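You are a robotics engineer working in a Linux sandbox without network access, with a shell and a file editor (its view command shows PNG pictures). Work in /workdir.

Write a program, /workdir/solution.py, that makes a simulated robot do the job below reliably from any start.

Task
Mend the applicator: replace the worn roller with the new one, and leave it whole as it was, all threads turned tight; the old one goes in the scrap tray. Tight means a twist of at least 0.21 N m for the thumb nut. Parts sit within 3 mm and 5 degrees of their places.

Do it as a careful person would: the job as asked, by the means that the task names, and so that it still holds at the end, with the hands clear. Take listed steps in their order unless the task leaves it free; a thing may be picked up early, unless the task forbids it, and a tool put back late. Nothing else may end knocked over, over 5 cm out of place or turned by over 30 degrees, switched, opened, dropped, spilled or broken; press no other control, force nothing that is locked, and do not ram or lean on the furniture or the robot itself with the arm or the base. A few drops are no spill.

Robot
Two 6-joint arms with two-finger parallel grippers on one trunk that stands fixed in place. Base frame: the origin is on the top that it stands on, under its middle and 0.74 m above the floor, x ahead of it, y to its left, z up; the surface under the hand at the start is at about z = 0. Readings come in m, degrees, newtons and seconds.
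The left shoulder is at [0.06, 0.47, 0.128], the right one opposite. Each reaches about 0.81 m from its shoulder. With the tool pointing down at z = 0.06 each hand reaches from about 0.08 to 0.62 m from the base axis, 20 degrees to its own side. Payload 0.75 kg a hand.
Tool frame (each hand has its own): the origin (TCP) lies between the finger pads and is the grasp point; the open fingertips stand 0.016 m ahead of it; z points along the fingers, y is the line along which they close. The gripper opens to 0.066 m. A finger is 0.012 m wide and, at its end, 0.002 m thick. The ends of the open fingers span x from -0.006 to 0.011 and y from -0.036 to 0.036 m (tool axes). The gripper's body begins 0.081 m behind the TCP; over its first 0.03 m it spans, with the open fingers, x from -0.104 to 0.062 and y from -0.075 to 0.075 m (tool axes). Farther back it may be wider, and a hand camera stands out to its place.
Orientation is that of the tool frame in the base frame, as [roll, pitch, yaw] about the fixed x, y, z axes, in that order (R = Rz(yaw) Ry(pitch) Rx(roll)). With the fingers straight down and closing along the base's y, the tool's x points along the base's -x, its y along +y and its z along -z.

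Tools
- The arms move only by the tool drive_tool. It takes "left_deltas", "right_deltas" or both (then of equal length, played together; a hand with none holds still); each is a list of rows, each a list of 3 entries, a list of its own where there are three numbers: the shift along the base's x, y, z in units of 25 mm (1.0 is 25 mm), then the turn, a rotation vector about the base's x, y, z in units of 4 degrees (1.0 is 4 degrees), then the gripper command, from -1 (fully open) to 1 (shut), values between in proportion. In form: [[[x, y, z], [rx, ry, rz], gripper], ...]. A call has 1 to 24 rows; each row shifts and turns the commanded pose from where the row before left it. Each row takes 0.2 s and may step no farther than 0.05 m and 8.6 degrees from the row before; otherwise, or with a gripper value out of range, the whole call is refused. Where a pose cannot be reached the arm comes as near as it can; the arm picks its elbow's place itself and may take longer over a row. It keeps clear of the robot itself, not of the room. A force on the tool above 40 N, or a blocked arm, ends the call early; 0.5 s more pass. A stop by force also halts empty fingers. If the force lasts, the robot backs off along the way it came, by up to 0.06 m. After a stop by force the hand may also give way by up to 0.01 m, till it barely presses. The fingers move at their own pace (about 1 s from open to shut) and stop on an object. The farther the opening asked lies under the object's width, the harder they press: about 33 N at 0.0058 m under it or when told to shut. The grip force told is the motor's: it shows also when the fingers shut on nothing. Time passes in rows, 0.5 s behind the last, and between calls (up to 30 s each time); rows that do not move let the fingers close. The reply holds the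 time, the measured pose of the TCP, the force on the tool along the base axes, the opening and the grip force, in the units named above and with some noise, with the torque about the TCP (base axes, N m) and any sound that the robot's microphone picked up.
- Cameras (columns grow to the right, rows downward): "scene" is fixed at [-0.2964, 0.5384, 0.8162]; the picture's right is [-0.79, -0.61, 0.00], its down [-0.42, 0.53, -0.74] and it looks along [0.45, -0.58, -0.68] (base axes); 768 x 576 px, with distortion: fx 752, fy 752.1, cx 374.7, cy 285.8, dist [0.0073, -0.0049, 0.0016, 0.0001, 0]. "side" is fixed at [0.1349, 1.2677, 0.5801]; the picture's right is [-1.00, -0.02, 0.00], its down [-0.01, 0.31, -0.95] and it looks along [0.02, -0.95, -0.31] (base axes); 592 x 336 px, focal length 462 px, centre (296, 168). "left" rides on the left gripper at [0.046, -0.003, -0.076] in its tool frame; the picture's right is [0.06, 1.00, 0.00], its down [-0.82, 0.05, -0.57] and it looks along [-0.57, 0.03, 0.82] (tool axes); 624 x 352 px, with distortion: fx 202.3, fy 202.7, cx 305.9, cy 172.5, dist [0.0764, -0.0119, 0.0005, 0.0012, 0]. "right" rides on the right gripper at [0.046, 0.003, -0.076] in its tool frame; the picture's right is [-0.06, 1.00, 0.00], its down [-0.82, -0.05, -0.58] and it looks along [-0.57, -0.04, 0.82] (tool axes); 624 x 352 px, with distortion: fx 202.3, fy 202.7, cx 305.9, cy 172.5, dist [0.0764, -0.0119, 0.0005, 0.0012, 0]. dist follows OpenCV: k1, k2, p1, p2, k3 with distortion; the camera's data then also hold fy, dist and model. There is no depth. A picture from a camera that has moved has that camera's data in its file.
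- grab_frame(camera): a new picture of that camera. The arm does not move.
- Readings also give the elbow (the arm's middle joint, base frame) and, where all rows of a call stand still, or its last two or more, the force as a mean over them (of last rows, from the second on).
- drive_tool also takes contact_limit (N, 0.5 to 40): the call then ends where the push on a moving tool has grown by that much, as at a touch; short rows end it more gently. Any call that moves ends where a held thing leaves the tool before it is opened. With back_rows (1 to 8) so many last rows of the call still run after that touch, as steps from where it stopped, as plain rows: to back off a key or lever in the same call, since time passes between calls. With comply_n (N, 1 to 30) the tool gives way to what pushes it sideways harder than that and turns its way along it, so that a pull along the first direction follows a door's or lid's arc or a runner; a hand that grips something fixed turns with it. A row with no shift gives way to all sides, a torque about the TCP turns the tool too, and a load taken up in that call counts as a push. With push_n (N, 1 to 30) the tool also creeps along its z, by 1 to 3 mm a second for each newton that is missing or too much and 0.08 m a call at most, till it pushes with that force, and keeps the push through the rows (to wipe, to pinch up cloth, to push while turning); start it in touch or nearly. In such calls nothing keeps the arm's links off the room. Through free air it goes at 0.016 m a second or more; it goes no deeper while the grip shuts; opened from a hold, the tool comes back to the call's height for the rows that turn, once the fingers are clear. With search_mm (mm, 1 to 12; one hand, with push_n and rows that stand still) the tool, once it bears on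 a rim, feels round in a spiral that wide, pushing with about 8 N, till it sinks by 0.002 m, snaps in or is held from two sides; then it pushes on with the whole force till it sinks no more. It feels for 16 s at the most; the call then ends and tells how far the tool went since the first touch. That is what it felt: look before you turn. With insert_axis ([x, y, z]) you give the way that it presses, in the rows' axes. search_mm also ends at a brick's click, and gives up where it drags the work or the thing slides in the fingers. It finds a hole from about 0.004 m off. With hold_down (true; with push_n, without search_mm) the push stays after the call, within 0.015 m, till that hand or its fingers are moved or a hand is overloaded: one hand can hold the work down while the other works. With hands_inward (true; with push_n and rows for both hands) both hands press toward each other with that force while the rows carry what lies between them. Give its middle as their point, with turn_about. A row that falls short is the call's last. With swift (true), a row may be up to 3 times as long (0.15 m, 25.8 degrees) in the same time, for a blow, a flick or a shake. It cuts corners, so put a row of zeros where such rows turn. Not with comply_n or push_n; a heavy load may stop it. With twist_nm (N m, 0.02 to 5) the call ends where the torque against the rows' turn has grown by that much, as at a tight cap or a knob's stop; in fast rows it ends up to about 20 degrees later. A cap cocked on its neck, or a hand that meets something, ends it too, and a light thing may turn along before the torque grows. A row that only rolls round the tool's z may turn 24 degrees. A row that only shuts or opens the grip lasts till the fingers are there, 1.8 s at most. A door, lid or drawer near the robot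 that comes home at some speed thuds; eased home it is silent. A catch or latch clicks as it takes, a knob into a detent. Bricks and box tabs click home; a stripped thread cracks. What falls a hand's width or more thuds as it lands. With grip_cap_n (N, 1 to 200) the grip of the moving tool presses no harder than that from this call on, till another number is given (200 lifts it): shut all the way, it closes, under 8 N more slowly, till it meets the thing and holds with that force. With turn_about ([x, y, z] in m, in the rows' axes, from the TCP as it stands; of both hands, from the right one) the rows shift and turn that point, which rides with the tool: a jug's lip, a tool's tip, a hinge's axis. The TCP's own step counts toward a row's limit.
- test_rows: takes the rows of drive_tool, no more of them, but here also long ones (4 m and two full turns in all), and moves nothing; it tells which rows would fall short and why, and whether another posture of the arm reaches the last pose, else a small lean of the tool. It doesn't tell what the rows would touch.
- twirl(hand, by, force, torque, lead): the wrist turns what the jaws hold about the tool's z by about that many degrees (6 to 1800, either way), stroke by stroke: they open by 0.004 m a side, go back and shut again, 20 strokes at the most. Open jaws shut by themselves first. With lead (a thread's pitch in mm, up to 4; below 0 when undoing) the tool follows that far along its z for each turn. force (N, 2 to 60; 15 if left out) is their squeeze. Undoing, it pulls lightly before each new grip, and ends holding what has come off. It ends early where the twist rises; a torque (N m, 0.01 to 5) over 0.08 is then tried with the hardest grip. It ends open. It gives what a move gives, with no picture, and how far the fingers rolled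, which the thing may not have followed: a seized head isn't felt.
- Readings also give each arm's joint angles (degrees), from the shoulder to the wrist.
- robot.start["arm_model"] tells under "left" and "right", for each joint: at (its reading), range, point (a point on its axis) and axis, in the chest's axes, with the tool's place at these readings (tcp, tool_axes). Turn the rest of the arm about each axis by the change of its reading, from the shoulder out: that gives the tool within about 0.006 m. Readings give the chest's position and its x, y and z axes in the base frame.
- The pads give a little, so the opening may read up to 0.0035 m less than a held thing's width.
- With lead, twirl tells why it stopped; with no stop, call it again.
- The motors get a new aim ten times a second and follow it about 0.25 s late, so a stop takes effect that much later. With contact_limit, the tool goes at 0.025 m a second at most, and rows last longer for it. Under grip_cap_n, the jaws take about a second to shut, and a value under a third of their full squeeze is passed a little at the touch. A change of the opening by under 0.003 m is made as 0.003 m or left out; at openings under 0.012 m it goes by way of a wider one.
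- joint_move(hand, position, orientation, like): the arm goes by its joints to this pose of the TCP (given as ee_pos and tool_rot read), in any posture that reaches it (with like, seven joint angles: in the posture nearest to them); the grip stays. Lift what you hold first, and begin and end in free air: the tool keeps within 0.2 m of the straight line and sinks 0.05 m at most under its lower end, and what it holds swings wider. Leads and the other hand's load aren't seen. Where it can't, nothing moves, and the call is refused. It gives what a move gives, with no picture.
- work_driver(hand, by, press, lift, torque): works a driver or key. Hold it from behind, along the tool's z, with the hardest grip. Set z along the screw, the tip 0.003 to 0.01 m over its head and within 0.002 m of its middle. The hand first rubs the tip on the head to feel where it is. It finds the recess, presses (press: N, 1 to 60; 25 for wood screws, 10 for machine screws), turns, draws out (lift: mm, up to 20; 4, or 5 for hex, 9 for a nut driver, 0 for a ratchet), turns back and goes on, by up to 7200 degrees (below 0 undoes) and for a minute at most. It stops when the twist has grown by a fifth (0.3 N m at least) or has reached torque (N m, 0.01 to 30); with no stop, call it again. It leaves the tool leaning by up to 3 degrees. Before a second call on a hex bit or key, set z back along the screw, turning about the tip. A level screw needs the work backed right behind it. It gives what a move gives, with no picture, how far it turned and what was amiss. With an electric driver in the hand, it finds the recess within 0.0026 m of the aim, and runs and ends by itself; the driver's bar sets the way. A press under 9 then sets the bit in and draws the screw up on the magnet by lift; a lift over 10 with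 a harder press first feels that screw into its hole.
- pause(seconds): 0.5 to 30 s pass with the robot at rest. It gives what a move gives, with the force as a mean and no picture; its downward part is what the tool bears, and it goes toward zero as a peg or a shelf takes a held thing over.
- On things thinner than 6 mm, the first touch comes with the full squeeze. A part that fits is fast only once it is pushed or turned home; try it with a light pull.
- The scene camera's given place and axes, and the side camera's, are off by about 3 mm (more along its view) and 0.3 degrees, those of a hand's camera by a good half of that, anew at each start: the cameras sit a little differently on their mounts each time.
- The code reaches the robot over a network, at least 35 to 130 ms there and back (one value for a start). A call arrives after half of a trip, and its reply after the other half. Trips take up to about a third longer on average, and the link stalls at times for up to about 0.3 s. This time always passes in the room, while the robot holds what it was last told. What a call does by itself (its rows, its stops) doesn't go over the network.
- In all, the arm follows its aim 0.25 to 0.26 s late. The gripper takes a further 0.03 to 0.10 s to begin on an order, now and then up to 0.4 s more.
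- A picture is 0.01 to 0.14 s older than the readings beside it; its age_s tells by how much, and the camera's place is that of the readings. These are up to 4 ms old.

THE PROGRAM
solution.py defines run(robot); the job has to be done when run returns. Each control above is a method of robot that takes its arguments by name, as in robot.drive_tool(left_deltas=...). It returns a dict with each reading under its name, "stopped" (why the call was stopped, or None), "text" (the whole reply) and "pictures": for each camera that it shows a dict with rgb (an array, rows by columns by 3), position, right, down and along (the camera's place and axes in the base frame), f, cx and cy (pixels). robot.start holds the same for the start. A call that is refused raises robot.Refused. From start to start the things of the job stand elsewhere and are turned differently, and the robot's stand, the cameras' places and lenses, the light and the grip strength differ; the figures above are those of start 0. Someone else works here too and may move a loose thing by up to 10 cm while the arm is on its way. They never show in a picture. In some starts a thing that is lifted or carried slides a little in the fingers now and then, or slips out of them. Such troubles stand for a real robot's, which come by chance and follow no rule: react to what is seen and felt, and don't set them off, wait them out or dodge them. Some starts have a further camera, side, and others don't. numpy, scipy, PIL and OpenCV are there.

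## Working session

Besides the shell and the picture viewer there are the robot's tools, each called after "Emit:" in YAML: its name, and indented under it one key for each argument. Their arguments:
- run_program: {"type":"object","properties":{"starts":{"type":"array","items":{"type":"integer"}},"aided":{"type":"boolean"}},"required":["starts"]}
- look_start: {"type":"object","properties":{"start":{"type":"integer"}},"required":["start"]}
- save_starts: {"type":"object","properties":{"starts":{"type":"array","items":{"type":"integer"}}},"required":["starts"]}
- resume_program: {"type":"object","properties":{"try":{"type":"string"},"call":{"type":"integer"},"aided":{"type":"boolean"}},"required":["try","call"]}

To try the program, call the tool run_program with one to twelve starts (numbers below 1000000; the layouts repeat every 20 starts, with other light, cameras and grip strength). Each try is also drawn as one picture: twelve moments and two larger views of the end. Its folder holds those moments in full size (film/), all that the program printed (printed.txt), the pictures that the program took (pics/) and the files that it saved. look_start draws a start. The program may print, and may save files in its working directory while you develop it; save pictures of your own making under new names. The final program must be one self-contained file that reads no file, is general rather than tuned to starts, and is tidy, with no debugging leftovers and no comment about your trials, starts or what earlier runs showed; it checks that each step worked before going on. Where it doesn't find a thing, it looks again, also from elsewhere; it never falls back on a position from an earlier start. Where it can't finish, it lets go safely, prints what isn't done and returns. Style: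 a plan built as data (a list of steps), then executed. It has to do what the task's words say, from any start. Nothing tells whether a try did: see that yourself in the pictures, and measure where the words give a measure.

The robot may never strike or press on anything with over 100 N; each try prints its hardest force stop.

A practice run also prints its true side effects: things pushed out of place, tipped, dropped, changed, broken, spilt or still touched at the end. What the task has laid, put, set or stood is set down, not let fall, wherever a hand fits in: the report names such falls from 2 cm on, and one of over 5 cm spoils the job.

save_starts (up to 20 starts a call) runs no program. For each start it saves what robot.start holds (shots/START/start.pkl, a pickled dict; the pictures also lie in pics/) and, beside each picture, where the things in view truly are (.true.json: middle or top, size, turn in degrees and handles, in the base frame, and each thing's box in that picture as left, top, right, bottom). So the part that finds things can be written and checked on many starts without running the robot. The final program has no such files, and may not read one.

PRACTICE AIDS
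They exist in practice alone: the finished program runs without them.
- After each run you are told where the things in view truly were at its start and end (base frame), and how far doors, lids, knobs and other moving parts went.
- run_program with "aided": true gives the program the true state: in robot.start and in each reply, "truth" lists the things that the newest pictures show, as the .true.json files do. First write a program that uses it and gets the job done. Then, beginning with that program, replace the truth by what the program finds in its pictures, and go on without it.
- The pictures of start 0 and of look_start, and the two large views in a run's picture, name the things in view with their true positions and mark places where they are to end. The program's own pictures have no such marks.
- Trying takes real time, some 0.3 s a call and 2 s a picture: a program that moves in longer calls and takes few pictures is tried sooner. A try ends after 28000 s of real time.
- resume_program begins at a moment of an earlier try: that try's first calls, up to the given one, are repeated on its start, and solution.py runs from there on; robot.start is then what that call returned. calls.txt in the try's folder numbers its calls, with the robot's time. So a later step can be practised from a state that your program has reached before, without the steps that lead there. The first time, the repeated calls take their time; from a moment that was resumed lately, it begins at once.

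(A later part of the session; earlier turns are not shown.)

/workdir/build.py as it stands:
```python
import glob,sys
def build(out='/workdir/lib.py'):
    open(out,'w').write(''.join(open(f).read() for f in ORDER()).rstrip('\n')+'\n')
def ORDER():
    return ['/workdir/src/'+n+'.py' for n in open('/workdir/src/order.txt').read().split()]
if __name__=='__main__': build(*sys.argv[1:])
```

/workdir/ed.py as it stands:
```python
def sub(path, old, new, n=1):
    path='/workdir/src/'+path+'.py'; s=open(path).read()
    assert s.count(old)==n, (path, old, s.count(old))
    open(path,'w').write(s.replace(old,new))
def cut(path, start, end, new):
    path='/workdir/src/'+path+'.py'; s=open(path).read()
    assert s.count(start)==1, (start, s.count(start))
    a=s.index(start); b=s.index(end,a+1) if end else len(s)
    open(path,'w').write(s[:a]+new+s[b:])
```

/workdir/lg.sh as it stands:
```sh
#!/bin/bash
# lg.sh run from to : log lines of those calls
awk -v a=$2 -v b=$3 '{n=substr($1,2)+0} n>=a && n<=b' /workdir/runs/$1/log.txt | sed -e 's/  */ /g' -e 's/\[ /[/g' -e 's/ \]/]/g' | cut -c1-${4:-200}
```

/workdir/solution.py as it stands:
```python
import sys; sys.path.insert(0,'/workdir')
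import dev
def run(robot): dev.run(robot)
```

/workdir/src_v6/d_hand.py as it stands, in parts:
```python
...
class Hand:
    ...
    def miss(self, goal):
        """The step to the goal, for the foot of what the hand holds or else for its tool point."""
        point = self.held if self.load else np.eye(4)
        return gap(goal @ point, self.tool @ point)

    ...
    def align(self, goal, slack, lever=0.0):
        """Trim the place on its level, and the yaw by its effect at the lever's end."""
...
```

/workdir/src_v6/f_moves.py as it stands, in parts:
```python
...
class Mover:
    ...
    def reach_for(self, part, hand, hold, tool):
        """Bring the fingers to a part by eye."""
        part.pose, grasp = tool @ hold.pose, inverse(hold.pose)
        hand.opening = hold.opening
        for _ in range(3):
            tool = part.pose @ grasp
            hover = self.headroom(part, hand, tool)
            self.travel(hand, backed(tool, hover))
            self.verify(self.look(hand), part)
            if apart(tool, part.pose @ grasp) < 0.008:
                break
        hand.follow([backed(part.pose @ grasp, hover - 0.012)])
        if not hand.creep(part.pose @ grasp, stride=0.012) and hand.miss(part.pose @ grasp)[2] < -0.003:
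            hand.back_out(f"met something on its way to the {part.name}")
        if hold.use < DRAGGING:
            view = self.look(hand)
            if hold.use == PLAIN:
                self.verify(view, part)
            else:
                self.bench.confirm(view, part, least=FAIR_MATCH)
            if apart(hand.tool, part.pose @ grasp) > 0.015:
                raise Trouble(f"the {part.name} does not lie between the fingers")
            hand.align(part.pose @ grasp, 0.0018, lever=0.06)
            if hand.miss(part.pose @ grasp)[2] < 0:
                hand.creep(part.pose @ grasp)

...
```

```bash
cd /workdir && cat > an7.py <<'E'
import re,glob,numpy as np,sys
np.set_printoptions(suppress=True,precision=1,linewidth=200)
A=lambda s:np.array(s.split(),float)
out=[]
for f in sorted(glob.glob(f'/workdir/runs/{sys.argv[1]}*/log.txt')):
    step=0; last=None; yaw=0
    for l in open(f):
        m=re.search(r'applicator True \[(.*?)\] (\S+) shift \[(.*?)\]',l)
        if m: fy=float(m[2])
        m=re.search(r'=== (\d+)',l)
        if m: step=int(m[1])
        if step not in (8,9): continue
        m=re.search(r'take .*foot \[(.*?)\].* w (\S+)',l)
        if m: take=A(m[1]); w=float(m[2])
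        m=re.search(r'tool \[(.*?)\] yaw (\S+) lean (\S+)',l)
        if m and 'pull' not in l: yaw=float(m[2]); tool=A(m[1]); lean=m[3]
        m=re.search(r'creep .* miss \[(.*?)\]',l)
        if m: miss=A(m[1])
        m=re.search(r'load True (\d+) (\S+) .*foot \[(.*?)\] axis \[(.*?)\] d .*true \[(.*?)\] d \[(.*?)\] tilt (\S+)',l)
        if m: last=m
        m=re.search(r'\[(\d+) .*pull (\w+) (\d).*tool \[(.*?)\]',l)
        if m:
            d=A(last[6]); ys=-115 if step==8 else 115; d[0]+=np.radians(fy)*ys
            c,s=np.cos(np.radians(yaw)),np.sin(np.radians(yaw)); R=np.array([[-c,-s],[-s,c]])
            dt=R@d[:2]; out.append(np.r_[dt,d[2]])
            print(f.split('/')[-2][-3:],m[1],step,'FAIL' if m[2]=='True' else 'ok  ','w',w,'take',take,'foot',A(last[3]),'ax',A(last[4])[0],'err(tool)',dt,d[2],'miss',R@miss[:2],'off',R@miss[:2]+dt,'lean',lean,last[7],'moved',R@(A(m[4])-tool)[:2])
print(np.mean(out,0),np.std(out,0))
E
python3 an7.py 020; python3 an7.py 019
```

```text
104 376 8 ok   w 0.0295 take [-0.6 -0.  19.9] foot [-0.5 -0.  20.6] ax 0.2 err(tool) [0.5 0.4] 0.3 miss [-0.1  0.2] off [0.3 0.5] lean 0.1 0.5/0 moved [ 1.  -0.6]
104 456 9 ok   w 0.0288 take [-0.5 -0.  20.6] foot [-0.6 -0.1 21.4] ax 0.9 err(tool) [0.7 0.3] 0.9 miss [-0.5 -0.3] off [0.3 0.1] lean 0.7 1.4/2 moved [-0.3 -0.6]
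107 364 8 ok   w 0.0296 take [-0.3  0.  19.4] foot [-1.2 -0.  20.9] ax -0.0 err(tool) [-0.1  0.2] 0.0 miss [ 0.6 -0.5] off [ 0.6 -0.3] lean 0.3 0.3/0 moved [ 0.4 -1.1]
107 459 9 ok   w 0.0277 take [ 0.5  0.  18.2] foot [ 0.3  0.1 19.3] ax -0.6 err(tool) [0.4 0.2] -0.2 miss [ 0.1 -0.7] off [ 0.5 -0.5] lean 1.1 0.9/1 moved [-0.4 -0.4]
109 353 8 ok   w 0.0293 take [ 0.7  0.  19.5] foot [ 0.2 -0.  20.1] ax 0.1 err(tool) [-0.2 -0.6] 0.1 miss [-1.3  0.1] off [-1.5 -0.5] lean 0.4 0.3/1 moved [-1.9  0.5]
109 440 9 ok   w 0.0289 take [ 0.1  0.  19.9] foot [-0.2  0.  20.4] ax -0.4 err(tool) [ 0.1 -0. ] 0.6 miss [ 1.  -0.5] off [ 1.1 -0.6] lean 0.2 0.4/1 moved [ 0.2 -0.4]
112 443 8 FAIL w 0.0284 take [-0.9 -0.  20.1] foot [-1.7 -0.  21.2] ax 0.5 err(tool) [0.9 0.2] 0.5 miss [ 0.2 -0.2] off [ 1.1 -0. ] lean 0.6 0.3/0 moved [-4.  -0.5]
112 506 8 ok   w 0.0296 take [ 0.1  0.  20. ] foot [-1.   0.1 21.5] ax 0.6 err(tool) [ 0.2 -0.1] 0.1 miss [-0.6  0.1] off [-0.5 -0. ] lean 0.3 0.9/1 moved [-1.3  0. ]
112 643 9 ok   w 0.0296 take [ 1.2 -0.  20.1] foot [ 0.9  0.  20.7] ax 0.0 err(tool) [0.7 0. ] 0.7 miss [-0.9 -0.1] off [-0.2 -0.1] lean 0.5 1.0/1 moved [-3.3  1. ]
113 345 8 ok   w 0.0291 take [ 0.8 -0.  19.5] foot [ 0.8 -0.  20.5] ax -0.5 err(tool) [0.6 0.3] -0.4 miss [-0.2  0.6] off [0.4 0.9] lean 0.4 0.3/1 moved [0.3 0.6]
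113 425 9 ok   w 0.0291 take [ 0.1 -0.  19.2] foot [-0.1  0.  19.8] ax -0.6 err(tool) [-0.   0.8] 0.2 miss [-0.6 -0.6] off [-0.6  0.2] lean 1.0 0.8/1 moved [-0.6 -0.7]
114 398 8 ok   w 0.0295 take [ 0.7 -0.  19.5] foot [ 0.1  0.  21. ] ax -0.8 err(tool) [0.5 0. ] 0.4 miss [-0.1 -0.9] off [ 0.4 -0.9] lean 0.4 0.6/0 moved [ 0.7 -1.6]
114 484 9 ok   w 0.0295 take [-0.  -0.  19.9] foot [-0.4 -0.1 20.4] ax -0.6 err(tool) [ 1.  -0.2] 1.1 miss [0.  0.3] off [1.  0.1] lean 1.2 0.7/1 moved [ 0.5 -0.4]
116 395 8 ok   w 0.0292 take [-1.3 -0.  20.5] foot [-1.8 -0.2 21.3] ax 0.7 err(tool) [ 0.1 -0. ] -0.2 miss [-1.2  0.4] off [-1.1  0.3] lean 0.3 1.0/1 moved [ 1.2 -2.1]
116 495 9 ok   w 0.0295 take [ 0.2 -0.  19.2] foot [-0.9 -0.2 21.1] ax 0.2 err(tool) [ 0.2 -0.6] 0.1 miss [-0.1 -0.1] off [ 0.1 -0.7] lean 0.6 1.1/1 moved [-0.4 -1.3]
117 413 8 ok   w 0.0277 take [ 0.2  0.  19.5] foot [-1.2 -0.1 21.5] ax 0.7 err(tool) [0.2 0.2] 0.1 miss [0.5 0.1] off [0.7 0.2] lean 0.3 0.5/1 moved [-0.1 -0.3]
117 509 9 ok   w 0.0294 take [ 0.3  0.  19.7] foot [-0.4  0.  20.3] ax -0.1 err(tool) [-0.4  0.4] 1.0 miss [-0.7 -0.6] off [-1.2 -0.2] lean 0.3 0.8/1 moved [-0.3 -0.7]
118 377 8 ok   w 0.0287 take [-0.2  0.  20.3] foot [-0.6 -0.2 21. ] ax -1.1 err(tool) [-0.2 -0. ] 0.3 miss [-1.  -0.3] off [-1.2 -0.4] lean 1.0 0.2/2 moved [ 0.3 -1.5]
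118 459 9 ok   w 0.0295 take [-0.1 -0.  19.3] foot [ 0.6  0.  18.8] ax -1.7 err(tool) [-0.   0.2] 1.0 miss [0.7 0.2] off [0.7 0.4] lean 1.6 0.4/1 moved [0.6 0.6]
119 441 8 ok   w 0.0297 take [ 0.7  0.  18.8] foot [-0.9  0.2 20.9] ax 0.7 err(tool) [-0.5 -0. ] -0.6 miss [-0.8 -0.6] off [-1.3 -0.6] lean 0.4 0.7/0 moved [ 0.5 -1.5]
119 533 9 ok   w 0.0294 take [ 0.2  0.  19.8] foot [-0.3  0.2 20.3] ax 0.1 err(tool) [0.5 0.1] 0.6 miss [0.1 0. ] off [0.7 0.1] lean 0.5 1.0/1 moved [-0.7  0. ]
123 352 8 ok   w 0.0294 take [-1.   0.  19.1] foot [-1.5 -0.1 20.6] ax -0.5 err(tool) [ 0.1 -0.1] 0.2 miss [-0.7 -0. ] off [-0.6 -0.1] lean 0.5 0.5/1 moved [-0.4 -1.1]
123 439 9 ok   w 0.0294 take [ 0.7 -0.  20.3] foot [ 0.1 -0.  21.4] ax 0.2 err(tool) [-0.3 -0.5] 0.2 miss [0.1 0.2] off [-0.2 -0.4] lean 0.9 1.4/1 moved [ 0.1 -0.8]
135 345 8 ok   w 0.0295 take [ 0.9 -0.  18.9] foot [ 0.6 -0.  20. ] ax -1.0 err(tool) [0.4 0.3] 0.2 miss [ 0.4 -0.7] off [ 0.8 -0.4] lean 0.8 0.4/1 moved [-0.5 -0.4]
135 431 9 ok   w 0.0292 take [-0.8  0.  18.5] foot [-1.1  0.1 18.9] ax -0.6 err(tool) [0.7 0.3] 0.3 miss [0.5 0.1] off [1.2 0.4] lean 1.0 0.5/1 moved [ 1.7 -0.6]
[0.2 0.1 0.3] [0.4 0.3 0.4]
103 324 8 ok   w 0.0295 take [-0.3 -0.  19.7] foot [-0.8 -0.1 20.5] ax 0.2 err(tool) [ 0.6 -0.1] 0.1 miss [-1.6  0. ] off [-1.  -0.1] lean 0.6 0.2/0 moved [-2.3 -0.2]
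103 395 9 ok   w 0.0293 take [ 0.4  0.  19.6] foot [-0.1  0.1 20.4] ax -0.2 err(tool) [0.9 0.2] 1.0 miss [ 0.  -0.6] off [ 0.9 -0.4] lean 0.5 0.2/1 moved [ 0.6 -1.6]
106 361 8 ok   w 0.0281 take [-0.7  0.  20.5] foot [ 0.8 -0.1 21.5] ax 1.4 err(tool) [0.8 0.1] 1.0 miss [-0.4  0.3] off [0.4 0.3] lean 1.6 0.1/1 moved [0.5 0.2]
106 434 9 ok   w 0.0286 take [ 0.5 -0.  20. ] foot [ 0.1  0.  20.5] ax 0.5 err(tool) [ 0.2 -0.7] 0.9 miss [-0.4 -0.3] off [-0.3 -1. ] lean 0.9 1.0/1 moved [-0.2 -0.7]
107 320 8 ok   w 0.0278 take [-0.  -0.  20.2] foot [-0.6 -0.1 21.5] ax -0.7 err(tool) [ 0.1 -0.1] 0.1 miss [-0.3  0.3] off [-0.1  0.1] lean 0.4 0.3/1 moved [-0.2 -0.4]
107 386 9 FAIL w 0.0287 take [ 0.5  0.  20.6] foot [ 0.1  0.1 20.8] ax -0.4 err(tool) [ 0.5 -0.5] 1.3 miss [-2.   0.6] off [-1.5  0.1] lean 1.3 0.7/2 moved [-9.6  0.7]
107 435 9 ok   w 0.0277 take [ 0.3 -0.  20.2] foot [-0.4 -0.2 21.3] ax -0.0 err(tool) [ 0.  -0.1] -0.0 miss [0.7 0.1] off [0.7 0. ] lean 0.8 0.7/1 moved [0.2 0.1]
109 466 8 ok   w 0.0277 take [ 0.  0. 21.] foot [ 0.  -0.  22.2] ax -2.7 err(tool) [1.3 0.5] -0.0 miss [-0.5 -0.5] off [ 0.8 -0.1] lean 2.5 0.1/1 moved [-0.1 -0.9]
109 595 9 ok   w 0.0289 take [-0.1  0.  19.7] foot [ 0.8 -0.1 21.4] ax -0.9 err(tool) [0.4 0.8] 1.3 miss [-0.5 -0.6] off [-0.1  0.1] lean 0.2 1.4/1 moved [-2.6  0.2]
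110 315 8 ok   w 0.0295 take [-0.5  0.  20. ] foot [-0.5 -0.3 20.8] ax -0.6 err(tool) [-0.3 -0.7] -0.4 miss [-1.6  1. ] off [-2.   0.3] lean 1.2 1.1/2 moved [ 0.7 -0.6]
110 388 9 ok   w 0.0281 take [ 0.8 -0.  20.8] foot [-0.7  0.  21.6] ax -1.5 err(tool) [0.2 0.2] -0.0 miss [-0.9  1.2] off [-0.7  1.5] lean 1.1 0.7/1 moved [-0.9  0.5]
112 401 8 ok   w 0.0282 take [-0.1 -0.  19.9] foot [-0.9  0.  21. ] ax 0.4 err(tool) [1.  0.3] 0.0 miss [-0.1 -0. ] off [0.8 0.3] lean 0.2 0.3/0 moved [ 0.  -0.1]
112 460 9 ok   w 0.0294 take [ 0.9 -0.  19.8] foot [ 0.1  0.1 20.5] ax -0.1 err(tool) [1.2 0.9] 0.6 miss [ 0.5 -0.8] off [1.6 0.1] lean 1.2 1.2/1 moved [-0.1 -0.6]
113 414 8 FAIL w 0.0286 take [ 0.5 -0.  20.6] foot [ 0.1 -0.2 21.1] ax -1.1 err(tool) [-0.4 -0.4] 0.2 miss [-1.7  0.6] off [-2.1  0.2] lean 0.3 0.3/1 moved [-6.6  3.7]
113 462 8 ok   w 0.0288 take [ 0.3 -0.  19.9] foot [-0.4  0.1 20.5] ax -1.1 err(tool) [-0.5  0.3] 0.4 miss [ 0.8 -0.2] off [0.2 0.1] lean 1.4 0.1/2 moved [ 0.8 -0.5]
113 533 9 ok   w 0.0286 take [ 0.2 -0.  19.4] foot [-0.3  0.  20. ] ax -1.1 err(tool) [-0.4  0.2] 0.4 miss [ 0.4 -0.1] off [0.  0.1] lean 1.3 0.4/2 moved [ 0.6 -1.2]
115 339 8 ok   w 0.0289 take [-0.3 -0.  19.1] foot [-1.  -0.1 20.3] ax 0.4 err(tool) [-0.3  0.1] -0.4 miss [-0.5 -0.6] off [-0.8 -0.5] lean 0.3 0.4/0 moved [ 0.8 -1.8]
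115 399 9 ok   w 0.0277 take [-0.  -0.  19.8] foot [-0.4  0.1 20.2] ax -0.4 err(tool) [0.9 0.2] 0.4 miss [ 0.2 -0.5] off [ 1.2 -0.4] lean 0.5 0.6/1 moved [-0.2 -0.5]
[0.3 0.1 0.4] [0.6 0.4 0.5]
```

```bash
cd /workdir && ./lg.sh 020_start112 565 602 200; cat drop.py
```

```text
[565 728] sight r True 257 0.84 jump [0. -0. -0.2 -0. 0. -0.]
[565 728] confirm second nut True 79 1.00 ag 0.99 at [295.5 -445.2 2.8] d [-0.4 -0.6 1.1 0. -0. 0.] | true [292 -441 9] d [1.5 -1. 2.8] tilt 0.0/0 yaw -96.0
[570 733] creep True 4 miss [-0.3 0.1 1.1 -0.3 -0.2 -0.2] r tool [295.8 -445.3 22.2] yaw 83 lean 0.4 q6 -74 lag [-0.2 -2.6 -2.5] w 0.0536 F [1.1 -0.3 2.3] T -0.01
[571 733] sight r True 143 0.81 jump [0. -0.3 -0.4 0. 0. -0.]
[571 733] confirm second nut True 95 0.90 ag 0.99 at [295.8 -445.1 1.5] d [0.3 0. -1.4 -0. -0. 0.] | true [292 -441 9] d [1.8 -1. 1.5] tilt 0.0/0 yaw -96.0
[572 735] take second nut foot [-1.3 -0. 19.7] axis [-0.2 0.] r tool [295.7 -446.5 21.1] yaw 83 lean 0.4 q6 -74 lag [-0. -1.7 -1.8] w 0.0296 F [2.3 -0.7 4.2] T -0.01
[575 738] creep True 3 miss [0.5 0.1 -0.5 0.2 -0.9 0.4] r tool [295.4 -446.5 29.6] yaw 82 lean 1.1 q6 -74 lag [5.6 -1.6 3.7] w 0.0296 F [0.7 -0.4 -4.2] T -0.01
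[577 745] travel miss [-1.6 -2.3 -2. 1.2 -0. -1.7] r tool [183.2 -37.2 137.6] yaw -118 lean 1.4 q6 -167 lag [-1.7 -2.3 -2.1] w 0.0291 F [0.6 0.1 1.9] T 0.01
[578 745] sight r True 286 0.96 jump [0. 0. -0.3 -0.1 0.2 0.1]
[578 745] load True 55 0.93 ag 0.96 foot [-1.8 0. 20.6] axis [-0. -0.] d [-0.6 0. 0.9 -0. -0.2 -0.] | true [180 -36 126] d [0.3 0.1 -0.1] tilt 1.5/2 yaw 72.0
[578 745] creep True 0 miss [0. 0. 0. 0. 0. 0.] r tool [183.3 -37.2 137.4] yaw -118 lean 1.6 q6 -167 lag [-1.7 -2.3 -2.1] w 0.0291 F [0.6 0.1 1.9] T 0.01
[581 748] creep True 2 miss [1. 0. 1.3 1.2 -0.3 -0.5] r tool [180.9 -38.7 121.3] yaw -119 lean 1.3 q6 -165 lag [-1.9 -0.4 4.9] w 0.0291 F [1. 3.8 1.5] T -0.02
[582 748] sight r True 277 0.97 jump [0.3 0.2 0.1 -0. -0. -0.]
[582 748] load True 61 0.98 ag 0.96 foot [-2. -0. 20.9] axis [0.1 -0.] d [-0.2 -0.1 0.3 0. -0.2 -0.] | true [178 -37 110] d [0.1 -0.3 -0.5] tilt 1.4/1 yaw 70.0
[588 754] align 6 miss [-0.8 -0.5 -0.9 1.3 -0.3 -0.5]
[589 754] sight r True 280 0.98 jump [-0.1 -0. 0.1 -0. 0.1 -0.1]
[589 754] load True 62 0.98 ag 0.94 foot [-2. -0. 20.9] axis [0.2 -0.] d [0. -0. -0. -0. -0.1 0.] | true [180 -37 112] d [-0.4 0.2 -0.1] tilt 1.4/1 yaw 70.0
[593 758] align 4 miss [-0.4 0. -0.4 1.5 -0.4 -0.4]
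[594 758] sight r True 282 0.97 jump [-0. 0. 0.1 -0. 0. -0.]
[594 758] load True 59 0.97 ag 0.95 foot [-2. -0. 20.9] axis [0.3 -0.] d [0. 0. -0. 0. -0. -0.] | true [179 -38 112] d [0.4 0.7 -0.5] tilt 1.6/1 yaw 70.0
[597 761] creep True 3 miss [0.6 0.4 -2.2 0.3 -0.2 -0.] r tool [181.9 -38.8 130.] yaw -119 lean 1.6 q6 -165 lag [-0.7 2.5 10.] w 0.0291 F [-0.2 -2.7 -2.9] T -0.02
[600 763] creep True 2 miss [-1. -0.6 2.2 1.1 -0.2 -0.7] r tool [183. -38. 120.6] yaw -119 lean 0.8 q6 -166 lag [-2.4 -0.7 6.2] w 0.0291 F [1.5 5. 0.8] T 0.0
[601 763] sight r True 278 0.97 jump [-0.1 -0.1 -0.4 -0.1 0. 0.]
[601 763] load True 61 0.97 ag 0.95 foot [-2.1 -0. 20.9] axis [0.3 -0.] d [-0. 0. 0. -0. -0. 0.] | true [180 -37 108] d [-0.2 0.2 0.3] tilt 1.2/1 yaw 71.0
[601 763] T: screw the second thumb nut on tight: the second nut has shifted in the fingers
[601 763] recover
"""dev only: induced drops."""
import dev, lib, os, numpy as np, time, traceback, builtins
from lib import *
from dev import say
class Dropper:
    """wraps the real robot; opens the fingers in mid-carry when armed"""
    def __init__(s,r,seed): s.r=r; s.Refused=r.Refused; s.start=r.start; s.armed=0; s.rng=np.random.default_rng(seed)
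    def __getattr__(s,k): return getattr(s.r,k)
    def drive_tool(s,**k):
        key=[x for x in k if 'deltas' in x][0]; rows=k[key]; side=key.split('_')[0]
        h=[h for h in dev.JOB.hands if h.side==side][0]
        if s.armed and h.load and len(k)==1 and len(rows)>=4 and sum(np.hypot(*r[0][:2]) for r in rows)>2:
            s.armed-=1
            if s.armed==0:
                n=int(s.rng.integers(1,len(rows)-1)); g=1-2*min(.066,h.load.kind.width(h.held)+.012)/.066
                rows=[list(r) for r in rows[:n+2]]
                for r in rows[n:]: r[2]=g
                s.r.drive_tool(**{key:rows}); r=s.r.drive_tool(**{key:[[[0,0,0],[0,0,0],1]]})
                r=dict(s.r.joint_move(hand=side,position=r[side+'_ee_pos'],orientation=r[side+'_tool_rot'],like=r[side+'_joint angles'])); r['stopped']='DROP '+h.load.name
                return r
        return s.r.drive_tool(**k)
def errand(job,part):
    hand=job.bring(part,part.seat); job.hover_over(hand,part.seat,entry_height(part)+.02); job.park(hand,part.seat)
def tell(job):
    job.overview(); t=dev.R.truth; t=t['things'] if isinstance(t,dict) else t
    return [(x['name'][:6],dev.mm(x['centre']).round().astype(int).tolist(),x['tilt']) for x in t if x['name'] in('side plate','thumb nut','roller','worn roller') and (x['tilt']>3)]
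def run(robot,count=10,budget=1100,names=('first nut','second nut','side plate','side plate','side plate','new roller','new roller','new roller','worn roller')):
    seed=int(os.getcwd().split('start')[-1].split('_')[0]); D=Dropper(robot,seed)
    if not dev.run(D,last=4,save=False): return
    job=dev.JOB; P=job.bench.parts; dead=set()
    job.attempt(Step('pre',Job.lay_aside,('worn roller',)))
    dev.LOUD[0]=False
    for i in range(count):
        alive=[n for n in names if n not in dead]
        if not alive or dev.CLOCK[0]>budget: break
        name=str(D.rng.choice(alive)); D.armed=int(D.rng.integers(1,3)); n0=dev.R.n; t0=dev.CLOCK[0]; c0=time.process_time()
        say('=== drop',name); dev.TROUBLES.clear()
        try:
            ok=job.attempt(Step('x',errand,(name,)))
            if not ok:
                dead.add(name); D.armed=0; job.withdraw()
                for k in [k for k,p in P.items() if p.state==LOST]: dead.add(k); del P[k]
        except Exception:
            say(traceback.format_exc()); traceback.print_exc(limit=-2,file=__import__('sys').stdout); return
        builtins.print(f"{'ok' if ok else 'FAIL'} {name} {n0}-{dev.R.n} t{dev.CLOCK[0]-t0:.0f} cpu{time.process_time()-c0:.0f} tr{len(dev.TROUBLES)}",flush=True)
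```

```bash
cd /workdir && PYTHONPATH=. python3 - <<'E'
from ed import *
sub('f_moves','''            hand.align(part.pose @ grasp, 0.0018, lever=0.06)''','''            hand.align(part.pose @ grasp, min(0.0018, 0.4 * part.kind.most_offset), lever=min(0.06, part.kind.size[1] / 2))''')
E
python3 build.py && python3 -c "import lib" && printf "import sys; sys.path.insert(0,'/workdir')\nimport drop\ndef run(robot): drop.run(robot)\n" > solution.py
```

```text
(no output)
```

Emit:
run_program:
  starts: [60,61,62,63,64,65,66,67,68,70,72,75]
  aided: true

```text
start 60: the program ran to its end; ended at 1126 s after 791 calls; force stops 0; side effects: wj roller worn was dropped, not set down; picture: runs/021_start60/film.png
truly, at the start (base frame, m): side plate middle [0.18, -0.15, 0.083], turned -90.0 degrees; roller middle [0.18, -0.09, 0.047], turned -90.0 degrees; brass guide middle [0.18, -0.15, 0.047], turned -90.0 degrees; roller middle [0.332, 0.112, 0.028], turned 179.0 degrees; thumb nut middle [0.18, -0.035, 0.097], turned -90.0 degrees; thumb nut middle [0.18, -0.265, 0.097], turned -90.0 degrees; worn roller middle [0.18, -0.21, 0.047], turned -90.0 degrees; scrap tray top [0.2, 0.215, 0.004], turned -90.0 degrees; leaflet middle [0.507, -0.1, 0.133], turned -82.0 degrees; scrap tray middle [0.2, 0.215, 0.018], turned -90.0 degrees
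truly, at the end (base frame, m): 
[73 111] !! stopped in row 21 (right hand): the held thing left the tool; the commanded pose is now the measured one ['heard: thud
[73 116] T: unscrew the first thumb nut and lay it aside: the first nut slipped out of the fingers
[194 287] DONE cpu 29
ok second nut 225-316 t161 cpu58 tr2
ok first nut 316-445 t155 cpu23 tr1
ok worn roller 445-553 t146 cpu23 tr1
ok new roller 553-694 t209 cpu36 tr2
ok side plate 694-781 t136 cpu37 tr2

start 61: the program ran to its end; ended at 1269 s after 978 calls; force stops 16, the hardest at 60 N; side effects: none; picture: runs/021_start61/film.png
truly, at the start (base frame, m): side plate middle [0.18, -0.15, 0.083], turned -90.0 degrees; roller middle [0.18, -0.09, 0.047], turned -90.0 degrees; brass guide middle [0.18, -0.15, 0.047], turned -90.0 degrees; roller middle [0.069, -0.233, 0.028], turned 70.0 degrees; thumb nut middle [0.18, -0.035, 0.097], turned -90.0 degrees; thumb nut middle [0.18, -0.265, 0.097], turned -90.0 degrees; worn roller middle [0.18, -0.21, 0.047], turned -90.0 degrees; scrap tray top [0.24, 0.128, 0.004], turned 109.0 degrees; taped stock carton middle [0.53, 0.36, 0.05], turned -92.0 degrees; leaflet middle [0.482, -0.044, 0.133], turned -96.0 degrees
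truly, at the end (base frame, m): side plate middle [-0.041, -0.204, 0.005], turned 106.0 degrees; roller middle [0.18, -0.09, 0.047], turned -90.0 degrees; brass guide middle [0.179, -0.15, 0.047], turned -67.0 degrees; roller middle [0.077, -0.233, 0.028], turned 60.0 degrees; thumb nut middle [0.305, -0.42, 0.009], turned -80.0 degrees; thumb nut middle [0.27, -0.361, 0.009], turned -113.0 degrees; worn roller middle [0.068, -0.144, 0.028], turned 165.0 degrees; scrap tray top [0.24, 0.128, 0.004], turned 109.0 degrees; scrap tray middle [0.24, 0.128, 0.018], turned 109.0 degrees; taped stock carton middle [0.53, 0.36, 0.05], turned -92.0 degrees; leaflet middle [0.482, -0.044, 0.133], turned -96.0 degrees
[210 294] DONE cpu 21
ok side plate 243-393 t214 cpu47 tr5
FAIL new roller 393-570 t160 cpu15 tr16
ok side plate 570-637 t97 cpu18 tr1
ok second nut 637-765 t181 cpu39 tr5
ok worn roller 765-970 t291 cpu61 tr2

start 62: the program ran to its end; ended at 1415 s after 796 calls; force stops 0; side effects: wj side plate was dropped, not set down; wj roller was dropped, not set down; picture: runs/021_start62/film.png
truly, at the start (base frame, m): side plate middle [0.18, -0.15, 0.083], turned -90.0 degrees; roller middle [0.18, -0.09, 0.047], turned -90.0 degrees; brass guide middle [0.18, -0.15, 0.047], turned -90.0 degrees; roller middle [0.247, 0.054, 0.028], turned 32.0 degrees; thumb nut middle [0.18, -0.035, 0.097], turned -90.0 degrees; thumb nut middle [0.18, -0.265, 0.097], turned -90.0 degrees; worn roller middle [0.18, -0.21, 0.047], turned -90.0 degrees; scrap tray top [0.2, 0.215, 0.004], turned -90.0 degrees; leaflet middle [0.496, -0.083, 0.133], turned -95.0 degrees; scrap tray middle [0.2, 0.215, 0.018], turned -90.0 degrees
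truly, at the end (base frame, m): 
[191 259] DONE cpu 18
ok side plate 224-298 t84 cpu14 tr1
ok new roller 298-413 t149 cpu20 tr1
ok side plate 413-459 t54 cpu10 tr1
ok new roller 459-564 t127 cpu19 tr1
FAIL second nut 564-786 t714 cpu386 tr5

start 63: the program ran to its end; ended at 1245 s after 579 calls; force stops 0; side effects: wj roller worn on the floor; wj roller worn was dropped, not set down; picture: runs/021_start63/film.png
truly, at the start (base frame, m): side plate middle [0.18, -0.15, 0.083], turned -90.0 degrees; roller middle [0.18, -0.09, 0.047], turned -90.0 degrees; brass guide middle [0.18, -0.15, 0.047], turned -90.0 degrees; roller middle [0.072, -0.067, 0.028], turned -106.0 degrees; thumb nut middle [0.18, -0.035, 0.097], turned -90.0 degrees; thumb nut middle [0.18, -0.265, 0.097], turned -90.0 degrees; worn roller middle [0.18, -0.21, 0.047], turned -90.0 degrees; scrap tray top [0.193, 0.175, 0.004], turned 100.0 degrees; taped stock carton middle [0.53, 0.36, 0.05], turned -92.0 degrees; leaflet middle [0.542, -0.207, 0.133], turned -86.0 degrees; taped stock carton middle [0.53, -0.66, 0.065], turned -88.0 degrees; scrap tray middle [0.193, 0.175, 0.018], turned 100.0 degrees
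truly, at the end (base frame, m): side plate middle [-0.013, -0.201, 0.005], turned -60.0 degrees; roller middle [0.181, -0.09, 0.047], turned -91.0 degrees; brass guide middle [0.18, -0.15, 0.047], turned -90.0 degrees; roller middle [0.072, -0.067, 0.028], turned -105.0 degrees; thumb nut middle [0.298, -0.44, 0.009], turned -96.0 degrees; thumb nut middle [0.287, -0.368, 0.009], turned -96.0 degrees; worn roller middle [-0.606, -1.073, -0.712], turned -112.0 degrees; scrap tray top [0.193, 0.175, 0.004], turned 100.0 degrees; scrap tray middle [0.193, 0.175, 0.018], turned 100.0 degrees; taped stock carton middle [0.53, 0.36, 0.05], turned -92.0 degrees; leaflet middle [0.542, -0.207, 0.133], turned -86.0 degrees; taped stock carton middle [0.53, -0.66, 0.065], turned -88.0 degrees
[203 272] DONE cpu 18
ok side plate 235-376 t185 cpu54 tr3
FAIL worn roller 376-575 t759 cpu450 tr5

start 64: the program ran to its end; ended at 1162 s after 947 calls; force stops 0; side effects: none; picture: runs/021_start64/film.png
truly, at the start (base frame, m): side plate middle [0.18, -0.15, 0.083], turned -90.0 degrees; roller middle [0.18, -0.09, 0.047], turned -90.0 degrees; brass guide middle [0.18, -0.15, 0.047], turned -90.0 degrees; roller middle [0.086, 0.009, 0.028], turned -77.0 degrees; thumb nut middle [0.18, -0.035, 0.097], turned -90.0 degrees; thumb nut middle [0.18, -0.265, 0.097], turned -90.0 degrees; worn roller middle [0.18, -0.21, 0.047], turned -90.0 degrees; scrap tray top [0.187, 0.175, 0.004], turned -80.0 degrees; leaflet middle [0.531, -0.267, 0.133], turned -85.0 degrees; taped stock carton middle [0.53, 0.36, 0.05], turned -92.0 degrees; scrap tray middle [0.187, 0.175, 0.018], turned -80.0 degrees
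truly, at the end (base frame, m): side plate middle [-0.013, -0.198, 0.005], turned -60.0 degrees; roller middle [0.18, -0.09, 0.047], turned -90.0 degrees; brass guide middle [0.18, -0.15, 0.047], turned -90.0 degrees; roller middle [0.071, -0.089, 0.028], turned -57.0 degrees; thumb nut middle [0.335, -0.354, 0.009], turned -3.0 degrees; thumb nut middle [0.261, -0.367, 0.009], turned 156.0 degrees; worn roller middle [0.072, -0.175, 0.028], turned -63.0 degrees; scrap tray top [0.187, 0.175, 0.004], turned -80.0 degrees; scrap tray middle [0.187, 0.175, 0.018], turned -80.0 degrees; taped stock carton middle [0.53, 0.36, 0.05], turned -92.0 degrees
[194 270] DONE cpu 17
ok side plate 225-304 t95 cpu13 tr1
ok side plate 304-351 t55 cpu7 tr1
ok first nut 351-718 t431 cpu62 tr6
ok new roller 718-775 t79 cpu16 tr1
ok side plate 775-851 t100 cpu15 tr1
ok new roller 851-935 t101 cpu18 tr2

start 65: the program ran to its end; ended at 1221 s after 969 calls; force stops 0; side effects: wj roller worn was dropped, not set down; picture: runs/021_start65/film.png
truly, at the start (base frame, m): side plate middle [0.18, -0.15, 0.083], turned -90.0 degrees; roller middle [0.18, -0.09, 0.047], turned -90.0 degrees; brass guide middle [0.18, -0.15, 0.047], turned -90.0 degrees; roller middle [0.078, -0.25, 0.028], turned -67.0 degrees; thumb nut middle [0.18, -0.035, 0.097], turned -90.0 degrees; thumb nut middle [0.18, -0.265, 0.097], turned -90.0 degrees; worn roller middle [0.18, -0.21, 0.047], turned -90.0 degrees; scrap tray top [0.2, 0.215, 0.004], turned -90.0 degrees; taped stock carton middle [0.53, 0.36, 0.05], turned -92.0 degrees; leaflet middle [0.477, -0.075, 0.133], turned -83.0 degrees; scrap tray middle [0.2, 0.215, 0.018], turned -90.0 degrees
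truly, at the end (base frame, m): side plate middle [-0.019, -0.197, 0.005], turned -61.0 degrees; roller middle [0.18, -0.09, 0.047], turned -90.0 degrees; brass guide middle [0.18, -0.15, 0.047], turned -90.0 degrees; roller middle [0.055, -0.076, 0.028], turned 143.0 degrees; thumb nut middle [0.304, -0.438, 0.009], turned -163.0 degrees; thumb nut middle [0.279, -0.367, 0.009], turned -141.0 degrees; worn roller middle [0.056, -0.164, 0.028], turned -149.0 degrees; scrap tray top [0.2, 0.215, 0.004], turned -90.0 degrees; scrap tray middle [0.2, 0.215, 0.018], turned -90.0 degrees; taped stock carton middle [0.53, 0.36, 0.05], turned -92.0 degrees
[208 287] DONE cpu 23
ok second nut 238-409 t207 cpu26 tr2
ok side plate 409-462 t65 cpu11 tr1
ok worn roller 462-516 t74 cpu17 tr1
ok worn roller 516-566 t71 cpu17 tr1
ok second nut 566-678 t138 cpu19 tr1
ok first nut 678-804 t153 cpu24 tr2
ok new roller 804-860 t65 cpu12 tr1
ok side plate 860-953 t130 cpu37 tr2

start 66: the program ran to its end; ended at 1441 s after 650 calls; force stops 0; side effects: wj roller on the floor; wj roller worn on the floor; wj roller worn was dropped, not set down; picture: runs/021_start66/film.png
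truly, at the start (base frame, m): side plate middle [0.18, -0.15, 0.083], turned -90.0 degrees; roller middle [0.18, -0.09, 0.047], turned -90.0 degrees; brass guide middle [0.18, -0.15, 0.047], turned -90.0 degrees; roller middle [0.083, -0.213, 0.028], turned 70.0 degrees; thumb nut middle [0.18, -0.035, 0.097], turned -90.0 degrees; thumb nut middle [0.18, -0.265, 0.097], turned -90.0 degrees; worn roller middle [0.18, -0.21, 0.047], turned -90.0 degrees; scrap tray top [0.2, 0.215, 0.004], turned -90.0 degrees; scrap tray middle [0.2, 0.215, 0.018], turned -90.0 degrees; leaflet middle [0.53, -0.178, 0.133], turned -77.0 degrees
truly, at the end (base frame, m): side plate middle [0.18, 0.094, 0.005], turned 0.0 degrees; roller middle [0.18, -0.09, 0.047], turned -90.0 degrees; brass guide middle [0.18, -0.15, 0.047], turned -94.0 degrees; roller middle [-0.323, -0.085, -0.719], turned 64.0 degrees; thumb nut middle [0.301, -0.435, 0.009], turned -95.0 degrees; thumb nut middle [0.275, -0.363, 0.009], turned -104.0 degrees; worn roller middle [-0.452, -0.476, -0.719], turned -107.0 degrees; scrap tray top [0.2, 0.215, 0.004], turned -90.0 degrees; scrap tray middle [0.2, 0.215, 0.018], turned -90.0 degrees; taped stock carton middle [0.53, 0.36, 0.05], turned -92.0 degrees; leaflet middle [0.53, -0.178, 0.133], turned -77.0 degrees; taped stock carton middle [0.53, -0.66, 0.065], turned -88.0 degrees
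[212 295] DONE cpu 23
FAIL worn roller 245-451 t757 cpu432 tr5
FAIL new roller 451-646 t359 cpu68 tr6

start 67: the program ran to its end; ended at 1139 s after 893 calls; force stops 0; side effects: none; picture: runs/021_start67/film.png
truly, at the start (base frame, m): side plate middle [0.18, -0.15, 0.083], turned -90.0 degrees; roller middle [0.18, -0.09, 0.047], turned -90.0 degrees; brass guide middle [0.18, -0.15, 0.047], turned -90.0 degrees; roller middle [0.16, 0.072, 0.028], turned -175.0 degrees; thumb nut middle [0.18, -0.035, 0.097], turned -90.0 degrees; thumb nut middle [0.18, -0.265, 0.097], turned -90.0 degrees; worn roller middle [0.18, -0.21, 0.047], turned -90.0 degrees; scrap tray top [0.2, 0.215, 0.004], turned -90.0 degrees; leaflet middle [0.448, -0.041, 0.133], turned -89.0 degrees; scrap tray middle [0.2, 0.215, 0.018], turned -90.0 degrees
truly, at the end (base frame, m): side plate middle [0.082, -0.193, 0.005], turned -91.0 degrees; roller middle [0.18, -0.09, 0.047], turned -90.0 degrees; brass guide middle [0.18, -0.15, 0.047], turned -90.0 degrees; roller middle [-0.001, -0.23, 0.028], turned 119.0 degrees; thumb nut middle [0.298, -0.446, 0.009], turned 91.0 degrees; thumb nut middle [0.314, -0.618, 0.009], turned -137.0 degrees; worn roller middle [0.006, -0.149, 0.028], turned 39.0 degrees; scrap tray top [0.2, 0.215, 0.004], turned -90.0 degrees; scrap tray middle [0.2, 0.215, 0.018], turned -90.0 degrees; taped stock carton middle [0.53, 0.36, 0.05], turned -92.0 degrees; white sock roll middle [-0.06, -0.61, 0.031], turned -79.0 degrees
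[215 282] DONE cpu 18
ok new roller 253-371 t155 cpu20 tr1
ok second nut 371-425 t87 cpu22 tr1
ok new roller 425-503 t109 cpu16 tr1
ok new roller 503-553 t62 cpu12 tr1
ok new roller 553-602 t56 cpu9 tr1
ok side plate 602-674 t86 cpu14 tr2
ok second nut 674-726 t72 cpu12 tr1
ok side plate 726-795 t87 cpu15 tr2
ok new roller 795-875 t105 cpu18 tr1

start 68: the program ran to its end; ended at 1301 s after 931 calls; force stops 0; side effects: wj roller worn was dropped, not set down; picture: runs/021_start68/film.png
truly, at the start (base frame, m): side plate middle [0.18, -0.15, 0.083], turned -90.0 degrees; roller middle [0.18, -0.09, 0.047], turned -90.0 degrees; brass guide middle [0.18, -0.15, 0.047], turned -90.0 degrees; roller middle [0.096, 0.014, 0.028], turned 87.0 degrees; thumb nut middle [0.18, -0.035, 0.097], turned -90.0 degrees; thumb nut middle [0.18, -0.265, 0.097], turned -90.0 degrees; worn roller middle [0.18, -0.21, 0.047], turned -90.0 degrees; scrap tray top [0.2, 0.215, 0.004], turned -90.0 degrees; leaflet middle [0.49, -0.171, 0.133], turned -84.0 degrees; scrap tray middle [0.2, 0.215, 0.018], turned -90.0 degrees
truly, at the end (base frame, m): side plate middle [-0.02, -0.194, 0.005], turned -60.0 degrees; roller middle [0.18, -0.09, 0.047], turned -91.0 degrees; brass guide middle [0.18, -0.15, 0.047], turned -90.0 degrees; roller middle [0.078, -0.124, 0.028], turned 74.0 degrees; thumb nut middle [0.228, -0.097, 0.025], turned -145.0 degrees; thumb nut middle [0.281, -0.365, 0.009], turned -98.0 degrees; worn roller middle [0.085, -0.208, 0.028], turned -71.0 degrees; scrap tray top [0.2, 0.215, 0.004], turned -90.0 degrees; scrap tray middle [0.2, 0.215, 0.018], turned -90.0 degrees; leaflet middle [0.49, -0.171, 0.133], turned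 -84.0 degrees; taped stock carton middle [0.53, 0.36, 0.05], turned -92.0 degrees
[201 295] DONE cpu 16
ok side plate 233-308 t95 cpu13 tr1
ok new roller 308-429 t177 cpu35 tr1
ok worn roller 429-511 t108 cpu16 tr1
ok worn roller 511-595 t112 cpu17 tr1
ok second nut 595-656 t100 cpu23 tr1
ok side plate 656-737 t104 cpu16 tr1
ok side plate 737-784 t59 cpu9 tr1
FAIL second nut 784-915 t221 cpu68 tr16

start 70: the program ran to its end; ended at 1149 s after 932 calls; force stops 0; side effects: none; picture: runs/021_start70/film.png
truly, at the start (base frame, m): side plate middle [0.13, -0.15, 0.083], turned -90.0 degrees; roller middle [0.13, -0.09, 0.047], turned -90.0 degrees; brass guide middle [0.13, -0.15, 0.047], turned -90.0 degrees; roller middle [0.138, 0.098, 0.028], turned -102.0 degrees; thumb nut middle [0.13, -0.035, 0.097], turned -90.0 degrees; thumb nut middle [0.13, -0.265, 0.097], turned -90.0 degrees; worn roller middle [0.13, -0.21, 0.047], turned -90.0 degrees; scrap tray top [0.15, 0.215, 0.004], turned -90.0 degrees; taped stock carton middle [0.48, 0.36, 0.05], turned -92.0 degrees; taped stock carton middle [0.48, -0.66, 0.065], turned -88.0 degrees; leaflet middle [0.477, -0.107, 0.133], turned -81.0 degrees; scrap tray middle [0.15, 0.215, 0.018], turned -90.0 degrees
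truly, at the end (base frame, m): side plate middle [-0.029, -0.163, 0.005], turned -61.0 degrees; roller middle [0.13, -0.09, 0.047], turned -90.0 degrees; brass guide middle [0.13, -0.15, 0.047], turned -90.0 degrees; roller middle [0.005, 0.081, 0.021], turned 82.0 degrees; thumb nut middle [0.257, -0.439, 0.009], turned 95.0 degrees; thumb nut middle [0.258, -0.366, 0.009], turned 61.0 degrees; worn roller middle [0.029, -0.104, 0.028], turned 154.0 degrees; scrap tray top [0.15, 0.215, 0.004], turned -90.0 degrees; taped stock carton middle [0.48, 0.36, 0.05], turned -92.0 degrees; scrap tray middle [0.15, 0.215, 0.018], turned -90.0 degrees; taped stock carton middle [0.48, -0.66, 0.065], turned -88.0 degrees; white sock roll middle [-0.11, -0.61, 0.031], turned -79.0 degrees; leaflet middle [0.477, -0.107, 0.133], turned -81.0 degrees
[216 285] DONE cpu 18
FAIL new roller 249-361 t147 cpu47 tr16
ok side plate 361-422 t74 cpu10 tr2
ok first nut 422-513 t103 cpu22 tr1
ok side plate 513-566 t83 cpu24 tr1
ok side plate 566-666 t134 cpu28 tr3
ok first nut 666-822 t180 cpu28 tr2
ok second nut 822-918 t109 cpu22 tr1

start 72: the program ran to its end; ended at 1111 s after 870 calls; force stops 0; side effects: wj side plate was dropped, not set down; wj roller worn was dropped, not set down; picture: runs/021_start72/film.png
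truly, at the start (base frame, m): side plate middle [0.18, -0.15, 0.083], turned -90.0 degrees; roller middle [0.18, -0.09, 0.047], turned -90.0 degrees; brass guide middle [0.18, -0.15, 0.047], turned -90.0 degrees; roller middle [0.286, 0.1, 0.028], turned -118.0 degrees; thumb nut middle [0.18, -0.035, 0.097], turned -90.0 degrees; thumb nut middle [0.18, -0.265, 0.097], turned -90.0 degrees; worn roller middle [0.18, -0.21, 0.047], turned -90.0 degrees; scrap tray top [0.2, 0.215, 0.004], turned -90.0 degrees; leaflet middle [0.489, -0.177, 0.133], turned -76.0 degrees; scrap tray middle [0.2, 0.215, 0.018], turned -90.0 degrees; taped stock carton middle [0.53, 0.36, 0.05], turned -92.0 degrees; taped stock carton middle [0.53, -0.66, 0.065], turned -88.0 degrees
truly, at the end (base frame, m): side plate middle [0.014, -0.201, 0.005], turned -61.0 degrees; roller middle [0.18, -0.09, 0.047], turned -90.0 degrees; brass guide middle [0.18, -0.15, 0.047], turned -90.0 degrees; roller middle [0.096, -0.176, 0.028], turned 12.0 degrees; thumb nut middle [0.313, -0.343, 0.009], turned 61.0 degrees; thumb nut middle [0.303, -0.413, 0.009], turned -76.0 degrees; worn roller middle [0.074, -0.117, 0.028], turned 137.0 degrees; scrap tray top [0.2, 0.215, 0.004], turned -90.0 degrees; scrap tray middle [0.2, 0.215, 0.018], turned -90.0 degrees; taped stock carton middle [0.53, 0.36, 0.05], turned -92.0 degrees; white sock roll middle [-0.06, -0.61, 0.031], turned -79.0 degrees
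[203 282] DONE cpu 18
ok worn roller 236-289 t64 cpu11 tr1
ok first nut 289-369 t96 cpu16 tr1
ok first nut 369-566 t262 cpu47 tr7
ok new roller 566-675 t148 cpu24 tr1
ok side plate 675-726 t63 cpu10 tr1
ok first nut 726-778 t63 cpu12 tr1
ok side plate 778-856 t99 cpu18 tr1

start 75: the program ran to its end; ended at 1216 s after 921 calls; force stops 0; side effects: wj roller worn was dropped, not set down; wj roller was dropped, not set down; wj side plate was dropped, not set down; picture: runs/021_start75/film.png
truly, at the start (base frame, m): side plate middle [0.13, -0.15, 0.083], turned -90.0 degrees; roller middle [0.13, -0.09, 0.047], turned -90.0 degrees; brass guide middle [0.13, -0.15, 0.047], turned -90.0 degrees; roller middle [0.067, 0.078, 0.028], turned -110.0 degrees; thumb nut middle [0.13, -0.035, 0.097], turned -90.0 degrees; thumb nut middle [0.13, -0.265, 0.097], turned -90.0 degrees; worn roller middle [0.13, -0.21, 0.047], turned -90.0 degrees; scrap tray top [0.15, 0.215, 0.004], turned -90.0 degrees; taped stock carton middle [0.48, 0.36, 0.05], turned -92.0 degrees; leaflet middle [0.448, -0.144, 0.133], turned -76.0 degrees; taped stock carton middle [0.48, -0.66, 0.065], turned -88.0 degrees; scrap tray middle [0.15, 0.215, 0.018], turned -90.0 degrees
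truly, at the end (base frame, m): side plate middle [-0.035, -0.202, 0.005], turned -75.0 degrees; roller middle [0.13, -0.09, 0.047], turned -90.0 degrees; brass guide middle [0.131, -0.15, 0.047], turned -96.0 degrees; roller middle [0.036, -0.188, 0.028], turned -135.0 degrees; thumb nut middle [0.265, -0.428, 0.009], turned 157.0 degrees; thumb nut middle [0.264, -0.356, 0.009], turned -116.0 degrees; worn roller middle [0.025, -0.105, 0.028], turned 62.0 degrees; scrap tray top [0.153, 0.221, 0.004], turned -92.0 degrees; scrap tray middle [0.153, 0.221, 0.018], turned -92.0 degrees; taped stock carton middle [0.48, 0.36, 0.05], turned -92.0 degrees; leaflet middle [0.448, -0.144, 0.133], turned -76.0 degrees
[212 278] DONE cpu 18
ok new roller 244-390 t198 cpu27 tr2
ok second nut 390-457 t86 cpu18 tr1
ok side plate 457-562 t126 cpu21 tr2
ok worn roller 562-694 t175 cpu22 tr2
ok new roller 694-781 t127 cpu24 tr1
ok worn roller 781-909 t193 cpu36 tr1
```

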